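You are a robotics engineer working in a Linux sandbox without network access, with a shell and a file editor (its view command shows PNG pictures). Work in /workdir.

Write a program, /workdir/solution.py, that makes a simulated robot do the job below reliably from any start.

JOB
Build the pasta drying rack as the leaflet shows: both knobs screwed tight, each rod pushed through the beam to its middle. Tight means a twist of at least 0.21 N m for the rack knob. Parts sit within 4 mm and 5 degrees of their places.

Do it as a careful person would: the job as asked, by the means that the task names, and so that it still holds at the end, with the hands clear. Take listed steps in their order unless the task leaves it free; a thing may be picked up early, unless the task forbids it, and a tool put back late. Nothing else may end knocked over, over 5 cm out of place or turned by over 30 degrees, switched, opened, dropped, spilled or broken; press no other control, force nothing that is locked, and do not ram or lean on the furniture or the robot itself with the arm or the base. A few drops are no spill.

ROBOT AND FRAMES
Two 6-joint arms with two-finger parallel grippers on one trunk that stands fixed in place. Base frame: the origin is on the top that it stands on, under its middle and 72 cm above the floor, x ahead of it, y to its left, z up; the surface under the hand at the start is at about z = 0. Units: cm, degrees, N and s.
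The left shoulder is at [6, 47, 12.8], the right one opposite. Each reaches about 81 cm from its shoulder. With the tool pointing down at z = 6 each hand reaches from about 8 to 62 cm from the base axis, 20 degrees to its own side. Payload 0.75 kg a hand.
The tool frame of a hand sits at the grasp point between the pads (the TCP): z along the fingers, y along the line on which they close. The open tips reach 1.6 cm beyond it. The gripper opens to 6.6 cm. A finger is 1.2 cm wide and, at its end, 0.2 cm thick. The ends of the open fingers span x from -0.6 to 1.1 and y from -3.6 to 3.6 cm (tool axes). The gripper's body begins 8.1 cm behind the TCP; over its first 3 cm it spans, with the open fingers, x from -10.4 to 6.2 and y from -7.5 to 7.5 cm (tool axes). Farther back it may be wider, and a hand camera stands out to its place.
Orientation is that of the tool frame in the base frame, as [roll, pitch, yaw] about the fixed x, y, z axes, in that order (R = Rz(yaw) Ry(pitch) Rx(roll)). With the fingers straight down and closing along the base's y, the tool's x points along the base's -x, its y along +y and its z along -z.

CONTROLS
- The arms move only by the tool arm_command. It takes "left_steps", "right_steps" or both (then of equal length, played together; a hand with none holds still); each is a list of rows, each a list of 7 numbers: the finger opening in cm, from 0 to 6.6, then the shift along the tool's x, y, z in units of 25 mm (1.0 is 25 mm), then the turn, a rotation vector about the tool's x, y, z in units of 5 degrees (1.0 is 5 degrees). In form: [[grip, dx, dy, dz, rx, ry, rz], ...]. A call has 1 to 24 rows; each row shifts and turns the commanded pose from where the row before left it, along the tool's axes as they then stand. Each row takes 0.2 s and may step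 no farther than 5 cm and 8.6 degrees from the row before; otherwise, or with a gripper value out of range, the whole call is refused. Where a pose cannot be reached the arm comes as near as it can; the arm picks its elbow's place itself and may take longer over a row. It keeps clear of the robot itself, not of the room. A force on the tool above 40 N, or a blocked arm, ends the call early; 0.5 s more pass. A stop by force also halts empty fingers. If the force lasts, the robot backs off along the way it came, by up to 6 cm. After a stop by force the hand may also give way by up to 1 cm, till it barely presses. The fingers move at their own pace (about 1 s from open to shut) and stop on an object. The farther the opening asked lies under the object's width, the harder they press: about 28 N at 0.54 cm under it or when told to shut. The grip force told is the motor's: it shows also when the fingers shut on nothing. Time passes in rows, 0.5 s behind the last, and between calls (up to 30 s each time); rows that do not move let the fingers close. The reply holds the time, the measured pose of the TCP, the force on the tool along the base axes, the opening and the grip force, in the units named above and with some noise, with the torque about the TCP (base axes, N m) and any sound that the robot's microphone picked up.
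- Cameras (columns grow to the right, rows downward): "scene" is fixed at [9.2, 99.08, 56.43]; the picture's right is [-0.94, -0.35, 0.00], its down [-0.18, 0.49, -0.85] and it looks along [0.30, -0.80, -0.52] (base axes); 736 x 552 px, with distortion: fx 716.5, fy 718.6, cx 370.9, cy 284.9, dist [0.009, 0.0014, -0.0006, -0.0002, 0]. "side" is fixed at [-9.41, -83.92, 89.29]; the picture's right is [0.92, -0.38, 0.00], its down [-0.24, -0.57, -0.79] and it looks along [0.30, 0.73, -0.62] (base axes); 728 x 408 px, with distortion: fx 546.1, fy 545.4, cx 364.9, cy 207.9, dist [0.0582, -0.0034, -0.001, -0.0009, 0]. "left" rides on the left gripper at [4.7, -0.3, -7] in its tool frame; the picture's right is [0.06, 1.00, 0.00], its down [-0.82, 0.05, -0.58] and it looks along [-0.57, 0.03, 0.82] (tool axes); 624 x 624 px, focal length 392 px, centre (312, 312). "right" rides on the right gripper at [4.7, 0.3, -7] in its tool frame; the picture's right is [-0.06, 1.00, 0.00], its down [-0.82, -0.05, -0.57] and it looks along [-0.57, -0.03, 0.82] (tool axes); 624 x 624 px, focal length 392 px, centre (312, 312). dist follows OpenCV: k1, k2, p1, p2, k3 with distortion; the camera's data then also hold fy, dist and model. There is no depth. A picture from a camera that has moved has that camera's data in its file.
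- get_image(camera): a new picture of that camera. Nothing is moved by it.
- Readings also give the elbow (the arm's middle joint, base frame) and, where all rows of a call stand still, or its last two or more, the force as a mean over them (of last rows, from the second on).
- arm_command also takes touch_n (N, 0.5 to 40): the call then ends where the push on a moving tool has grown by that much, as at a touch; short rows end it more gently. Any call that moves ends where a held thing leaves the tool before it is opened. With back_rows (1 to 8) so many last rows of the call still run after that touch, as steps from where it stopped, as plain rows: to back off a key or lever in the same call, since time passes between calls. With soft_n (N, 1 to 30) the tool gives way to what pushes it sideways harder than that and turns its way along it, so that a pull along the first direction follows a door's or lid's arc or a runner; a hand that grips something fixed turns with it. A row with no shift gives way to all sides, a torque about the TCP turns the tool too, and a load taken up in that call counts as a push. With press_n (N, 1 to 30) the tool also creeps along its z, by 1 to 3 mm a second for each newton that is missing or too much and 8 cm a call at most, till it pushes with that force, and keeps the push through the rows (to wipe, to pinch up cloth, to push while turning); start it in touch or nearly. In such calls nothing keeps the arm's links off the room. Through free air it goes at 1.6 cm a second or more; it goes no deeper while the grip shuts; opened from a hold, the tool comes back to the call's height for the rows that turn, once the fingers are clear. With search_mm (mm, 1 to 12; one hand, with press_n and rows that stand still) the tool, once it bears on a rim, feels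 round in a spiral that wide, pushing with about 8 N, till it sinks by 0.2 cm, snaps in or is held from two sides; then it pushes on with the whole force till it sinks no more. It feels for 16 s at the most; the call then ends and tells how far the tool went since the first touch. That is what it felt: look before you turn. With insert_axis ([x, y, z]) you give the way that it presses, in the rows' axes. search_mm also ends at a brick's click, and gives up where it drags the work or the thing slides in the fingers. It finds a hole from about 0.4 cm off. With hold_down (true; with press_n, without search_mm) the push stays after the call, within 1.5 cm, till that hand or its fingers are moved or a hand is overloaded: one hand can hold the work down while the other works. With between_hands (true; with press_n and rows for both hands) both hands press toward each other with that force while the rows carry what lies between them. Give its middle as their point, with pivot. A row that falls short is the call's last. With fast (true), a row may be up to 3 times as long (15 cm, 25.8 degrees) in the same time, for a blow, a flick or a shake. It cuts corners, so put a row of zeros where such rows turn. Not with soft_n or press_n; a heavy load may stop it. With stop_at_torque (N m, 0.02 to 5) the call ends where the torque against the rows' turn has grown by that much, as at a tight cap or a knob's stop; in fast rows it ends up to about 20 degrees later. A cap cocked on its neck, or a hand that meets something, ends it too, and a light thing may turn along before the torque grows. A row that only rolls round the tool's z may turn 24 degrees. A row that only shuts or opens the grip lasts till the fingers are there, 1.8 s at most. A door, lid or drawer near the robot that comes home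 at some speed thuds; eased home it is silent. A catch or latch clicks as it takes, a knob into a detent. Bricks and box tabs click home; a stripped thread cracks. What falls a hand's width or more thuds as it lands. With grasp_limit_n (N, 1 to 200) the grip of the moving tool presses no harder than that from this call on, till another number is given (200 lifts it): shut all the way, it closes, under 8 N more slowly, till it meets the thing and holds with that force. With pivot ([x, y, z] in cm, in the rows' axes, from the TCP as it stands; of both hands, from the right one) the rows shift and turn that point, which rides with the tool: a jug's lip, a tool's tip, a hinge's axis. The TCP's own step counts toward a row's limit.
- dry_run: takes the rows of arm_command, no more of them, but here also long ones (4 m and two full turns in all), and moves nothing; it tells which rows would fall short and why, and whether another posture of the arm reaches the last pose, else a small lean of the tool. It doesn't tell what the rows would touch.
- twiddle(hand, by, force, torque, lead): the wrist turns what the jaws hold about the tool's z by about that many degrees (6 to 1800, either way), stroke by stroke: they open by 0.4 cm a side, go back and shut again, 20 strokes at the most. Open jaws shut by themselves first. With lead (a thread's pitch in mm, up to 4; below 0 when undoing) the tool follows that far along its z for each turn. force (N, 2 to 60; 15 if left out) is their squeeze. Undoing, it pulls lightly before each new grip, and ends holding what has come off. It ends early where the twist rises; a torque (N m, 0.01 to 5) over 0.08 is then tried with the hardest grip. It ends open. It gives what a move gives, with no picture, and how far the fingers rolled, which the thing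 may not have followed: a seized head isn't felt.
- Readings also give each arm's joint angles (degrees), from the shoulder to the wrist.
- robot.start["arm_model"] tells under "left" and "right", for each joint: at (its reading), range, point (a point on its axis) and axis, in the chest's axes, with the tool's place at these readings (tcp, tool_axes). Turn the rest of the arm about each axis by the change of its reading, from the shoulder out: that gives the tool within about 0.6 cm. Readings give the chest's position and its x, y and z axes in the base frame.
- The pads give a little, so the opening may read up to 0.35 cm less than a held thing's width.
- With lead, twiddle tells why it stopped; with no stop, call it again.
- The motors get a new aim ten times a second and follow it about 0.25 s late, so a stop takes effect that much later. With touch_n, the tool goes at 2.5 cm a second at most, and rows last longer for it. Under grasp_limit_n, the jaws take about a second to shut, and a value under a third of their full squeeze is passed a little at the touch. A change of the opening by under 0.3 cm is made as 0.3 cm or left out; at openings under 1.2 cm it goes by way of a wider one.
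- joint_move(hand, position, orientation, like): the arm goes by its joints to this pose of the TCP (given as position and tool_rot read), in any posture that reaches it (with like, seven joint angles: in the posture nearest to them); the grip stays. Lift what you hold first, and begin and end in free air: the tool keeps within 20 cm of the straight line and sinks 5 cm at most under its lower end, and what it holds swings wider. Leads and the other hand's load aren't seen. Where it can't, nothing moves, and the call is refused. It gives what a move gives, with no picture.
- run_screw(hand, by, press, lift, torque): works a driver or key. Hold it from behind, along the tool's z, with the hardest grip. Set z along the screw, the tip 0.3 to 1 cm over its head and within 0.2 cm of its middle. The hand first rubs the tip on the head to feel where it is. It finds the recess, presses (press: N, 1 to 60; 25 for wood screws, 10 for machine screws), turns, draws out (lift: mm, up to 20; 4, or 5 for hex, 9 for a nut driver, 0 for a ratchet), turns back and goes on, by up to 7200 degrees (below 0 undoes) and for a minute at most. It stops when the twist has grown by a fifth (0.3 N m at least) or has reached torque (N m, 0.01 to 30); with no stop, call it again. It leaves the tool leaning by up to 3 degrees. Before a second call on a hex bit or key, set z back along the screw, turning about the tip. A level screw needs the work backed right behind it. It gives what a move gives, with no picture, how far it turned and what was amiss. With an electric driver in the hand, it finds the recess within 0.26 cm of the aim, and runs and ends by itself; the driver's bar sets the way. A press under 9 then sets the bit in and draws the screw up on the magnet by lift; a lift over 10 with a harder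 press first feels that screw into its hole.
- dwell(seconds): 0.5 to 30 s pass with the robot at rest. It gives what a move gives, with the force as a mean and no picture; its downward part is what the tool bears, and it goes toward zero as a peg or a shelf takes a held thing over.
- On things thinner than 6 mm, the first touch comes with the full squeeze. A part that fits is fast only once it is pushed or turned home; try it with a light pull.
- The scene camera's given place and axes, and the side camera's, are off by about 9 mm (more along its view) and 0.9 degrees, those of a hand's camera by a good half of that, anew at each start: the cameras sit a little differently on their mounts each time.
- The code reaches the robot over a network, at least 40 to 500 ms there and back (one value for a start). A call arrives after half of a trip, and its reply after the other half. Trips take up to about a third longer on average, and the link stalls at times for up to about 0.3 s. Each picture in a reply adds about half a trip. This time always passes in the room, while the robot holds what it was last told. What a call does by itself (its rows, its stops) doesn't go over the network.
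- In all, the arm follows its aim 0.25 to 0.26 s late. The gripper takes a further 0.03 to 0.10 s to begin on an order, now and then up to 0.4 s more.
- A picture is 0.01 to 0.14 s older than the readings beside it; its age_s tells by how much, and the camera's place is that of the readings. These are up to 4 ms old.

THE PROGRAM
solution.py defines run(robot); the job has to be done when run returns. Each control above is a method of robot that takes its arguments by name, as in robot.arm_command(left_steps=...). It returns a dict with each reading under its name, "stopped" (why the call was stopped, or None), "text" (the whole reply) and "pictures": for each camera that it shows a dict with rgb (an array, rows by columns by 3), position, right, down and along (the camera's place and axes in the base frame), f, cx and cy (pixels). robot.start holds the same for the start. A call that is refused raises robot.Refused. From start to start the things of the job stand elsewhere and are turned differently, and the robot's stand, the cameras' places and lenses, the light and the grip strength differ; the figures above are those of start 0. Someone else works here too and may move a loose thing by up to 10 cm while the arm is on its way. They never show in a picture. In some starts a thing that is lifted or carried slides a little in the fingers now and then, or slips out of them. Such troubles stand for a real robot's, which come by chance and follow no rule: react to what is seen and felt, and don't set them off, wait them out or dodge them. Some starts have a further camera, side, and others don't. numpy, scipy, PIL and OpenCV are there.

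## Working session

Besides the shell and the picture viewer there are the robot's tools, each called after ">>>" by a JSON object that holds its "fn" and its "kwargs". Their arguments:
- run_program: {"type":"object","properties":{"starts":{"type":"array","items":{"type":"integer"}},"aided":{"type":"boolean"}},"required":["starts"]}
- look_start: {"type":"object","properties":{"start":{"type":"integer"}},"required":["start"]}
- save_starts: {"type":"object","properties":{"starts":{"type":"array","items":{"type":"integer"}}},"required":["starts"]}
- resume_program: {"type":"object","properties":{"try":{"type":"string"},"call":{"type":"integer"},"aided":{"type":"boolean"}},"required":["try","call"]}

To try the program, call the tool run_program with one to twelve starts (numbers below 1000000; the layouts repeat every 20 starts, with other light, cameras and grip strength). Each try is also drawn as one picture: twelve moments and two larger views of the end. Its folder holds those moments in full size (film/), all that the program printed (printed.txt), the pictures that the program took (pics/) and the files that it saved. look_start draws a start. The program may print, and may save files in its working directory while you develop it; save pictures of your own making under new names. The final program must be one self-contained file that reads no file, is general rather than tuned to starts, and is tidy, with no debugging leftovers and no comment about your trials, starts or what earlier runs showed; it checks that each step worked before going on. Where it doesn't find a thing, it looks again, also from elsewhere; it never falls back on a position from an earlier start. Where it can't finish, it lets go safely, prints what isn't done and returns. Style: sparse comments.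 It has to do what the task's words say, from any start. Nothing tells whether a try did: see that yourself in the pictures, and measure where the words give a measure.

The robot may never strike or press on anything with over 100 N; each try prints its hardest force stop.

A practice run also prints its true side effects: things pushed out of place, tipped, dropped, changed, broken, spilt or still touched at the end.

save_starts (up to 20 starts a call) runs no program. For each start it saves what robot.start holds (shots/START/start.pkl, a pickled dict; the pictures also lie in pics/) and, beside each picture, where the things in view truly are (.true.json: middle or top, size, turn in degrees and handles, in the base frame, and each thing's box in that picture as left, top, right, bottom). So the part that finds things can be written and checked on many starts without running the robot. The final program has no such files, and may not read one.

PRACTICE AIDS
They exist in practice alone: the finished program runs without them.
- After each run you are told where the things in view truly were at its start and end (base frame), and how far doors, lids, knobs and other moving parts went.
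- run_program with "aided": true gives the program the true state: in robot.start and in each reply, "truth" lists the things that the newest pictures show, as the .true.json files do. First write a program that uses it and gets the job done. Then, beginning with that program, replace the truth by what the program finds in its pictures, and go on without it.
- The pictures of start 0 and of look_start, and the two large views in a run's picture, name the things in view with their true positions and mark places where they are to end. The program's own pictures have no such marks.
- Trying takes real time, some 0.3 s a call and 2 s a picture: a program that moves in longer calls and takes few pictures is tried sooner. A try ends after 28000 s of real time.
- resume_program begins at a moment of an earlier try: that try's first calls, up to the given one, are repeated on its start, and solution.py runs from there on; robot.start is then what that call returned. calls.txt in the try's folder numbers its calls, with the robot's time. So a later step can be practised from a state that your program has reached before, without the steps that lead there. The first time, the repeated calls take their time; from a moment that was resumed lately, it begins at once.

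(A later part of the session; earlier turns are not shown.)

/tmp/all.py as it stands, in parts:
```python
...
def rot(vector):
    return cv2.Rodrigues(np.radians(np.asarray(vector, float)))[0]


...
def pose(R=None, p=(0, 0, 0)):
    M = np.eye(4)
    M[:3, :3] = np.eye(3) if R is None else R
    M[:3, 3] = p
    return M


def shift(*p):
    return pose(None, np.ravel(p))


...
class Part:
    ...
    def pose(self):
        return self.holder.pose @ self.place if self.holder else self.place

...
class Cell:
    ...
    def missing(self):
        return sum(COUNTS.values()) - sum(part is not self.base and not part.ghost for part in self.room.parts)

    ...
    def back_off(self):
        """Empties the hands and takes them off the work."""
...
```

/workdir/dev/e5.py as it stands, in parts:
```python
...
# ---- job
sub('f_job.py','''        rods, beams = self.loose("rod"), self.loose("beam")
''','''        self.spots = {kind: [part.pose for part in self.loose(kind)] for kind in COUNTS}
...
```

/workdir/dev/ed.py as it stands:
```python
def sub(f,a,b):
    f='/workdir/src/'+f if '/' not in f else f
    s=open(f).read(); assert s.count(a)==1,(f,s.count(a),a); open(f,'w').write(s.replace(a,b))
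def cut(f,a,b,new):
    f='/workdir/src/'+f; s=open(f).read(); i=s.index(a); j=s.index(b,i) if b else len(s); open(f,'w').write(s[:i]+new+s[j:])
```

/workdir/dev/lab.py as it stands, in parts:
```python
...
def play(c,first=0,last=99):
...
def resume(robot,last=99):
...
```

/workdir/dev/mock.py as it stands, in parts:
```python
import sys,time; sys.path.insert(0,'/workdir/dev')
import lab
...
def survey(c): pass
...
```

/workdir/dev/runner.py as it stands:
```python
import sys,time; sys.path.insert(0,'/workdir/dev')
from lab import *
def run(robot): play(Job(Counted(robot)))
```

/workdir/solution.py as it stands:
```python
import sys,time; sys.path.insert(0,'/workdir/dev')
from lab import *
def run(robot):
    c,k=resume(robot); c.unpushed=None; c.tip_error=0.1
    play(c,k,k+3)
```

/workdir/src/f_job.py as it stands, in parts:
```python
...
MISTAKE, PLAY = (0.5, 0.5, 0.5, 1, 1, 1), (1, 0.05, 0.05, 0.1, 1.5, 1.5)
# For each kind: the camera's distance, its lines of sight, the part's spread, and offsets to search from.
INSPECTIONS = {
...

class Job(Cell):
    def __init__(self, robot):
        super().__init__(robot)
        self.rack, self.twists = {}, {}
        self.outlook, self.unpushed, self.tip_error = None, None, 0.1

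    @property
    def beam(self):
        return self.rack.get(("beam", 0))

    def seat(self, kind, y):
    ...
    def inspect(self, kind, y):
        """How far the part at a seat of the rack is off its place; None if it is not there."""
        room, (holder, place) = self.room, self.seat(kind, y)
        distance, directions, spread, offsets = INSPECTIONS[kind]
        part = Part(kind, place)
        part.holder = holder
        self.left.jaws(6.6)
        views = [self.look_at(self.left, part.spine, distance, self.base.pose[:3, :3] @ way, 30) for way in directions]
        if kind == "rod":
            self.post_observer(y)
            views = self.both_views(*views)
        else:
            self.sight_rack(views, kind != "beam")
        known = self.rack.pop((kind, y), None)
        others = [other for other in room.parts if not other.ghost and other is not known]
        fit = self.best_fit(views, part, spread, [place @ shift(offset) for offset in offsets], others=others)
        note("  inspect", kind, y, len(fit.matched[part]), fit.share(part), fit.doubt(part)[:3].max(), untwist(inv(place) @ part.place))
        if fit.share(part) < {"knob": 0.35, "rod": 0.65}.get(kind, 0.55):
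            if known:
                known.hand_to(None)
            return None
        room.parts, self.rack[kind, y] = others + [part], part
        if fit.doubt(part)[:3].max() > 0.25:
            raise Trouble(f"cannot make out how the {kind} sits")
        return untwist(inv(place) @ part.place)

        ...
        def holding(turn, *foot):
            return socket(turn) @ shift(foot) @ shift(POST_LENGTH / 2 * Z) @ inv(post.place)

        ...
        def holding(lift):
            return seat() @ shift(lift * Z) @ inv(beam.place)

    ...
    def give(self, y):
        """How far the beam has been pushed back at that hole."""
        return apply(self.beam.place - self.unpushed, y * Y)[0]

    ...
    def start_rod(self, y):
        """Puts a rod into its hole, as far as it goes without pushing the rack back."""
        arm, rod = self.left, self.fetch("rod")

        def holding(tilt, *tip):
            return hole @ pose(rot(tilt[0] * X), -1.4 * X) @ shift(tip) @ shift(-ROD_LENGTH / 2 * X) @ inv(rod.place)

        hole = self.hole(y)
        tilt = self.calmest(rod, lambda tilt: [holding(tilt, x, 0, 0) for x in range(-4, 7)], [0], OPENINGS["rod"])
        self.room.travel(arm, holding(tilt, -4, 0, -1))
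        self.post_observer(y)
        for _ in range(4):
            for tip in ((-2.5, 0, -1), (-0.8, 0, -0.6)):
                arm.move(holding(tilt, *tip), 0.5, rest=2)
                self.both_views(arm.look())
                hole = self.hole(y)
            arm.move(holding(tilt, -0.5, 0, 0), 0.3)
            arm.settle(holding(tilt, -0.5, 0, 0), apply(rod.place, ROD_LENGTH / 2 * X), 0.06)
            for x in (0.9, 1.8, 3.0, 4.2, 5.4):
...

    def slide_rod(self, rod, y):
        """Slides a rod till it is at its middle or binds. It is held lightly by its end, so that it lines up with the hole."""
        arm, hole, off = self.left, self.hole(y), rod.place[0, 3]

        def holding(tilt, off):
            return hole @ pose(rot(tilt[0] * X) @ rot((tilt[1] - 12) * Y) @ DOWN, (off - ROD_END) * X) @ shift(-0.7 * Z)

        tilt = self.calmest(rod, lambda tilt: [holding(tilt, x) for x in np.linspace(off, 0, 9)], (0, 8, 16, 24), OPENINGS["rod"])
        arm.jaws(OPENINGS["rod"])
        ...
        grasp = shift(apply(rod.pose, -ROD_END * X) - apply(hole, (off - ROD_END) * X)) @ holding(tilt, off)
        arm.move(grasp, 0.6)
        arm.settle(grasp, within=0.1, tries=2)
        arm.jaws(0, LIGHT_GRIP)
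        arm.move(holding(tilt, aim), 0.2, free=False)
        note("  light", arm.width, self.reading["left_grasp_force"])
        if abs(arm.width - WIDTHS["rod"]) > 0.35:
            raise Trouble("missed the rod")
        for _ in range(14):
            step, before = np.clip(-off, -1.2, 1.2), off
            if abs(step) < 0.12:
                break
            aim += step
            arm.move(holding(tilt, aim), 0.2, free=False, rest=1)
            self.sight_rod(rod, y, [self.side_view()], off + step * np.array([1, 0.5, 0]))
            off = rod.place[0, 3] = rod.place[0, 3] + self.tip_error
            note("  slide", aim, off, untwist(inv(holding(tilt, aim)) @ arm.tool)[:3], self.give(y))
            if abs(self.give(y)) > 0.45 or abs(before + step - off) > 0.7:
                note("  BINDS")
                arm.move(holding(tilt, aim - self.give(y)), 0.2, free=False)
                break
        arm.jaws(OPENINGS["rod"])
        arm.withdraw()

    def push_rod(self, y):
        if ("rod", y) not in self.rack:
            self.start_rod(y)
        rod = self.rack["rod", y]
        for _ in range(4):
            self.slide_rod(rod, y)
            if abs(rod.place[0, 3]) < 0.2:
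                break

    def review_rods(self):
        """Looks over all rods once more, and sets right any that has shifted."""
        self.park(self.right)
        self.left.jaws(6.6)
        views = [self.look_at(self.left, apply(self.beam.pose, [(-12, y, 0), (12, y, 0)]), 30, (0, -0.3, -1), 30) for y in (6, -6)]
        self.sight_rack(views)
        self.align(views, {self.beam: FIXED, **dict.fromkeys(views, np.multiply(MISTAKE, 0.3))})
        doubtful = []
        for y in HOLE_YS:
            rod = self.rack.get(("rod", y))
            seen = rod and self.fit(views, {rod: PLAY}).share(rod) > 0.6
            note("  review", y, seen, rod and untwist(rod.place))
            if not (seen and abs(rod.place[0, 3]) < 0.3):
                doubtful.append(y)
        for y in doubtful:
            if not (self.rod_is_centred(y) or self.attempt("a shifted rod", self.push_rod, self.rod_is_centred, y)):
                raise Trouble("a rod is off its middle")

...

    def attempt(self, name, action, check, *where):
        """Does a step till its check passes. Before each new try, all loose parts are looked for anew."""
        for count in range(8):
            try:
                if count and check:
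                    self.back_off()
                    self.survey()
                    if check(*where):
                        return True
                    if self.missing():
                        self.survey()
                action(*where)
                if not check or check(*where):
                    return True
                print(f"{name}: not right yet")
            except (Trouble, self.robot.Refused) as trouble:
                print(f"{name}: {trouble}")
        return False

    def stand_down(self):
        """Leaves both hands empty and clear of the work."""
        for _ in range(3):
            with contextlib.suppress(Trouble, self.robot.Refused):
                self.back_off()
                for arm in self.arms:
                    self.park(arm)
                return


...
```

View /workdir/pics/a.png

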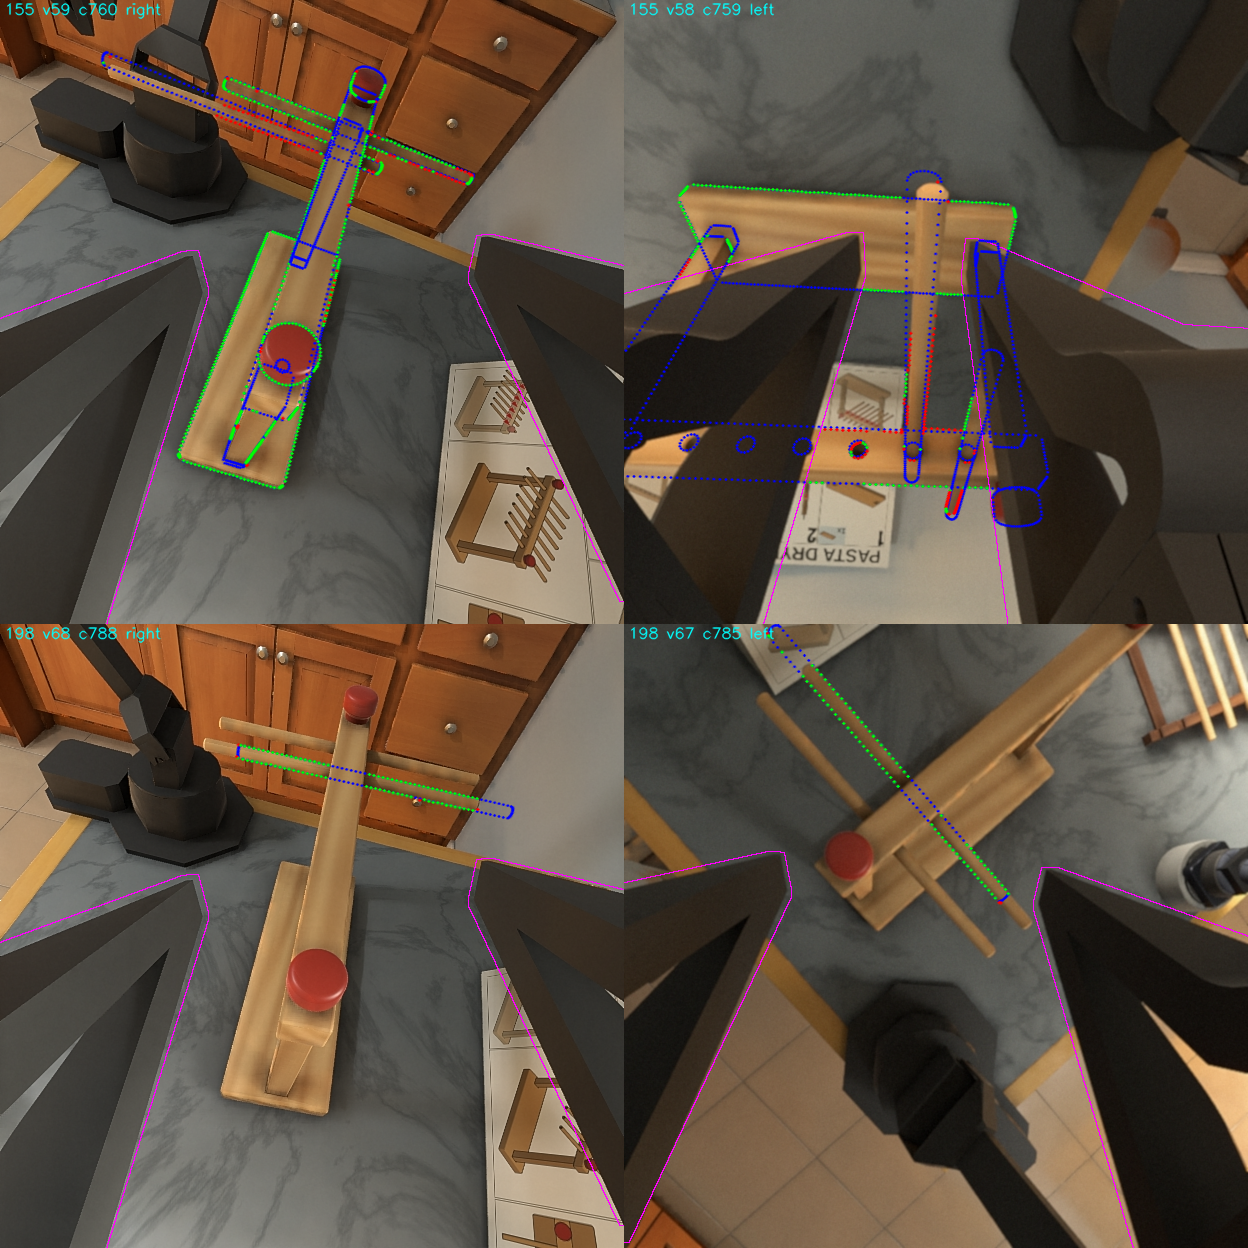

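```bash
cd /workdir; cat > /tmp/e3.py <<'EOF'
import sys; sys.path.insert(0,'/workdir/dev')
from ed import *
F='f_job.py'
cut(F,'''    def slide_rod(''','''        def holding(tilt, off):''','''    def push_rod(self, y):
        """Slides a rod till it is at its middle or binds. It is held lightly by its end, so that it lines up with the hole."""
        if ("rod", y) not in self.rack:
            self.start_rod(y)
        arm, rod = self.left, self.rack["rod", y]
        hole, off = self.hole(y), rod.place[0, 3]

''')
sub(F,'''        hole = self.hole(y)
        aim = off = rod.place[0, 3]
''','''        hole = self.hole(y)
        # Near the middle, the offset is best known from the last look from above.
        aim = off = off if abs(off) < 2 and abs(rod.place[0, 3] - off) < 0.4 else rod.place[0, 3]
''')
sub(F,'''        for _ in range(14):
            step, before''','''        for _ in range(int(abs(off)) + 1):
            step, before''')
sub(F,'''            if abs(self.give(y)) > 0.45 or''','''            if self.give(y) * np.sign(step) > 0.45 or''')
cut(F,'''    def push_rod(self, y):
        if ("rod", y) not in self.rack:
            self.start_rod(y)
        rod =''','''    def review_rods(''','')
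cut(F,'''    def attempt(''','''    def stand_down(''','''    def attempt(self, name, action, check, *where):
        """Does a step till its check passes. After a mishap, all loose parts are looked for anew."""
        mishap = False
        for _ in range(10):
            try:
                if mishap and check:
                    self.back_off()
                    self.survey()
                    if check(*where):
                        return True
                    if self.missing():
                        self.survey()
                action(*where)
                if not check or check(*where):
                    return True
                print(f"{name}: not right yet")
                mishap = self.missing() > 0
            except (Trouble, self.robot.Refused) as trouble:
                print(f"{name}: {trouble}")
                mishap = True
        return False

''')
EOF
python /tmp/e3.py; sed -n '/def sight_rod/,/def steps/p' src/f_job.py; python dev/mock.py 3 | cut -c1-200; cp dev/runner.py solution.py
```

```text
    def sight_rod(self, rod, y, views, offsets, least=0.5):
        """Measures a rod in its hole, searching from these offsets."""
        rod.place = shift(offsets[0], y, 0)
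        spread = spread_about(self.beam.pose @ shift(y * Y), rod, PLAY)
        for pitches in ((0,), (0, 1.5, -1.5, 3, -3)):
            places = [pose(rot(pitch * Y), y * Y) @ shift(offset * X) for pitch in pitches for offset in offsets]
            fit = self.best_fit(views, rod, spread, places)
            if fit.share(rod) > 0.75:
                break
        note("  rod", fit.share(rod), len(fit.matched[rod]), fit.doubt(rod)[0], untwist(shift(-y * Y) @ rod.place))
        if fit.share(rod) < least:
            raise Trouble("the rod is not in its hole")

    def push_rod(self, y):
        """Slides a rod till it is at its middle or binds. It is held lightly by its end, so that it lines up with the hole."""
        if ("rod", y) not in self.rack:
            self.start_rod(y)
        arm, rod = self.left, self.rack["rod", y]
        hole, off = self.hole(y), rod.place[0, 3]

        def holding(tilt, off):
            return hole @ pose(rot(tilt[0] * X) @ rot((tilt[1] - 12) * Y) @ DOWN, (off - ROD_END) * X) @ shift(-0.7 * Z)

        tilt = self.calmest(rod, lambda tilt: [holding(tilt, x) for x in np.linspace(off, 0, 9)], (0, 8, 16, 24), OPENINGS["rod"])
        arm.jaws(OPENINGS["rod"])
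        self.room.travel(arm, holding(tilt, off) @ shift(-4 * Z))
        self.post_observer(y)
        self.sight_rod(rod, y, self.both_views(arm.look()), off + np.array([0, -0.8, 0.8]), 0.65)
        hole = self.hole(y)
        # Near the middle, the offset is best known from the last look from above.
        aim = off = off if abs(off) < 2 and abs(rod.place[0, 3] - off) < 0.4 else rod.place[0, 3]
        grasp = shift(apply(rod.pose, -ROD_END * X) - apply(hole, (off - ROD_END) * X)) @ holding(tilt, off)
        arm.move(grasp, 0.6)
        arm.settle(grasp, within=0.1, tries=2)
        arm.jaws(0, LIGHT_GRIP)
        arm.move(holding(tilt, aim), 0.2, free=False)
        note("  light", arm.width, self.reading["left_grasp_force"])
        if abs(arm.width - WIDTHS["rod"]) > 0.35:
            raise Trouble("missed the rod")
        for _ in range(int(abs(off)) + 1):
            step, before = np.clip(-off, -1.2, 1.2), off
            if abs(step) < 0.12:
                break
            aim += step
            arm.move(holding(tilt, aim), 0.2, free=False, rest=1)
            self.sight_rod(rod, y, [self.side_view()], off + step * np.array([1, 0.5, 0]))
            off = rod.place[0, 3] = rod.place[0, 3] + self.tip_error
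            note("  slide", aim, off, untwist(inv(holding(tilt, aim)) @ arm.tool)[:3], self.give(y))
            if self.give(y) * np.sign(step) > 0.45 or abs(before + step - off) > 0.7:
                note("  BINDS")
                arm.move(holding(tilt, aim - self.give(y)), 0.2, free=False)
                break
        arm.jaws(OPENINGS["rod"])
        arm.withdraw()

    def review_rods(self):
        """Looks over all rods once more, and sets right any that has shifted."""
        self.park(self.right)
        self.left.jaws(6.6)
        views = [self.look_at(self.left, apply(self.beam.pose, [(-12, y, 0), (12, y, 0)]), 30, (0, -0.3, -1), 30) for y in (6, -6)]
        self.sight_rack(views)
        self.align(views, {self.beam: FIXED, **dict.fromkeys(views, np.multiply(MISTAKE, 0.3))})
        doubtful = []
        for y in HOLE_YS:
            rod = self.rack.get(("rod", y))
            seen = rod and self.fit(views, {rod: PLAY}).share(rod) > 0.6
            note("  review", y, seen, rod and untwist(rod.place))
            if not (seen and abs(rod.place[0, 3]) < 0.3):
                doubtful.append(y)
        for y in doubtful:
            if not (self.rod_is_centred(y) or self.attempt("a shifted rod", self.push_rod, self.rod_is_centred, y)):
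                raise Trouble("a rod is off its middle")

    def steps(self):
3 12s slack 3 [46.  3.] s[ 0.  16.5  0. ] 1.5 -90 (-10, 0)/7 (-10, 0)/34 H (0, 0)/4 (0, 0)/18 (0, 0)/5 (0, 0)/18 H (0, 0)/4 (0, 0)/18 H (0, 0)/4 (0, 0)/16 H (0, 0)/4 (0, 0)/15 (0, 0)/4 (0, 0)/14
```

```bash
cd /workdir; cat > /tmp/e4.py <<'EOF'
import sys; sys.path.insert(0,'/workdir/dev')
from ed import *
F='f_job.py'
cut(F,'''# For each kind: the camera's distance''','''

class Job''','''# For each kind: the camera's distance, its lines of sight, the part's spread, and where to search from.
INSPECTIONS = {
    "post": (32, [(0.8, -0.4, -1), (0.8, 0.3, -0.8)], (0.15, 0.15, 0.3, 0.7, 0.7, 2), [pose()]),
    "beam": (28, [(1, -0.4, -0.8), (1, 0.2, -1.2)], (0.3, 0.3, 0.4, 1, 1, 1), [pose(), shift(Z)]),
    "knob": (20, [(0.8, -0.7, -0.9), (1, 0.1, -1)], (0.05, 0.05, 0.5, 1, 1, 0.1), [pose(), shift(0.8 * Z)]),
    "rod": (30, [(0, -0.3, -1)], PLAY,
            [pose(rot(droop * np.sign(x) * Y)) @ shift(x * X) for x in np.arange(-12, 3.1, 1.5) for droop in (0, 2.8)]),
}
''')
sub(F,"[place @ shift(offset) for offset in offsets], others=others)","[place @ offset for offset in offsets], others=others)")
EOF
python /tmp/e4.py; python dev/mock.py 5 | cut -c1-100; cat > solution.py <<'EOF'
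import sys,time; sys.path.insert(0,'/workdir/dev')
from lab import *
def run(robot):
    c,k=resume(robot); c.unpushed=None; c.tip_error=0.1
    play(c,k,k+1)
EOF
```

```text
5 14s slack 1 [42.  4.] s[0. 7. 0.] 4.2 -90 (10, 0)/4 (0, 0)/29 (0, 0)/5 (0, 0)/17 (0, 0)/4 (0, 0)/1
```

>>> {"fn": "resume_program", "kwargs": {"try": "047_start50", "call": 550, "aided": true}}

```text
start 50: the program ran to its end; ended at 1113 s after 76 calls; force stops 0; side effects: none; picture: runs/050_start50/film.png
truly, at the start (base frame, cm): drying rack base middle [30.2, 13.4, 1.3], turned -87.0 degrees; drilled beam middle [42.5, 15.0, 1.4], turned -99.0 degrees; rack post middle [27.0, 41.3, 1.1], turned -82.0 degrees; rack post middle [34.3, 34.4, 1.1], turned -90.0 degrees; drying rod middle [27.6, -10.4, 1.7], turned -104.0 degrees; drying rod middle [25.9, -14.1, 1.7], turned -104.0 degrees; drying rod middle [25.4, -18.1, 1.7], turned -104.0 degrees; drying rod middle [24.8, -22.1, 1.7], turned -104.0 degrees; drying rod middle [23.1, -25.8, 1.7], turned -104.0 degrees; drying rod middle [22.3, -29.7, 1.7], turned -104.0 degrees; drying rod middle [20.9, -33.5, 1.7], turned -104.0 degrees; rack knob middle [18.7, 18.0, 1.2], turned 74.0 degrees; rack knob middle [16.9, 26.0, 1.2], turned -145.0 degrees; rod rest middle [24.3, -22.1, 1.0], turned -104.0 degrees; drying rack leaflet middle [64.9, 10.2, 11.8], turned -91.0 degrees
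truly, at the end (base frame, cm): drying rack base middle [29.5, 24.8, 1.3], turned -87.0 degrees; drilled beam middle [29.4, 24.8, 23.9], turned -87.0 degrees; rack post middle [30.1, 10.9, 13.5], turned -177.0 degrees; rack post middle [28.8, 38.7, 13.5], turned -178.0 degrees; drying rod middle [29.0, 35.6, 23.9], turned -87.0 degrees; drying rod middle [25.8, -14.1, 1.7], turned -104.0 degrees; drying rod middle [25.3, -18.1, 1.7], turned -104.0 degrees; drying rod middle [24.8, -22.1, 1.7], turned -104.0 degrees; drying rod middle [23.1, -25.8, 1.7], turned -104.0 degrees; drying rod middle [22.3, -29.8, 1.7], turned -104.0 degrees; drying rod middle [20.9, -33.5, 1.7], turned -104.0 degrees; rack knob middle [28.8, 38.7, 26.5], turned -101.0 degrees; rack knob middle [30.1, 10.9, 26.5], turned -3.0 degrees
```

```bash
cd /workdir; grep -v "  beam \|  rod \|locate\|in hand" runs/050_start50/printed.txt | cut -c1-170 | tail -32; cp dev/runner.py solution.py
```

```text
## rod 1
f0   anchor left True [ 0.21 -0.02  0.23 -0.42  0.3   0.26]
f2   grasp off [-0.14 -0.09 -0.22  0.38 -0.11 -0.19] t 1021.0
f2   rolls 5 (0, 0)
f2   anchor right True [ 0.02 -0.06  0.49  0.72  0.73  0.05]
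f4   both 0.97 0.91 0 [ 0.02  0.03 -0.04 -0.1   1.27 -0.09] [ 0.06 -0.    0.02 -0.06 -0.07  0.1 ]
f6   both 0.96 0.89 0 [-0.07  0.   -0.   -0.09  1.02 -0.09] [-0.07 -0.01 -0.02 -0.02  0.12 -0.05]
f7   step 0.9 0.66 0.21
f8   step 1.8 1.58 0.21
f9   step 3.0 2.84 0.18
f10   step 4.2 4.12 0.14
f11   step 5.4 5.41 0.1
f12   hole [-8.01  0.17 -0.19]
f12   rolls 21 (0, 0)
f13   both 0.94 0.88 0 [-0.08  0.02  0.02 -0.08  0.82 -0.09] [-0.2   0.04 -0.04  0.    0.26 -0.21]
f16   light 0.94 3.8
f20   slide -6.33 -6.56 [-0.07  0.01  0.05] -0.05
f24   slide -5.13 -5.44 [ 0.03 -0.01  0.06] -0.07
f28   slide -3.93 -4.17 [-0.05 -0.02  0.15] -0.08
f32   slide -2.73 -3.08 [0.01 0.07 0.04] -0.1
f36   slide -1.53 -1.99 [0.1  0.13 0.04] -0.1
f40   slide -0.33 -0.62 [-0.07  0.06  0.06] -0.1
f44   slide 0.28 0.04 [-0.13  0.07  0.11] -0.12
f45   both 0.98 0.92 0 [ 0.14 -0.21 -0.19  0.18  0.67 -0.02] [-0.02  0.44  0.11  0.48 -0.13  0.25]
f67   inspect rod 10.8 239 0.99 0.05 [ 0.04  0.03 -0.01  0.   -0.17  0.41]
f67   tip error 0.1
== checkpoint c8 call 626 t 1113.3
ALL DONE
real 147 cpu 6 t 1113.3 


                                                                                                                                                                          
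```

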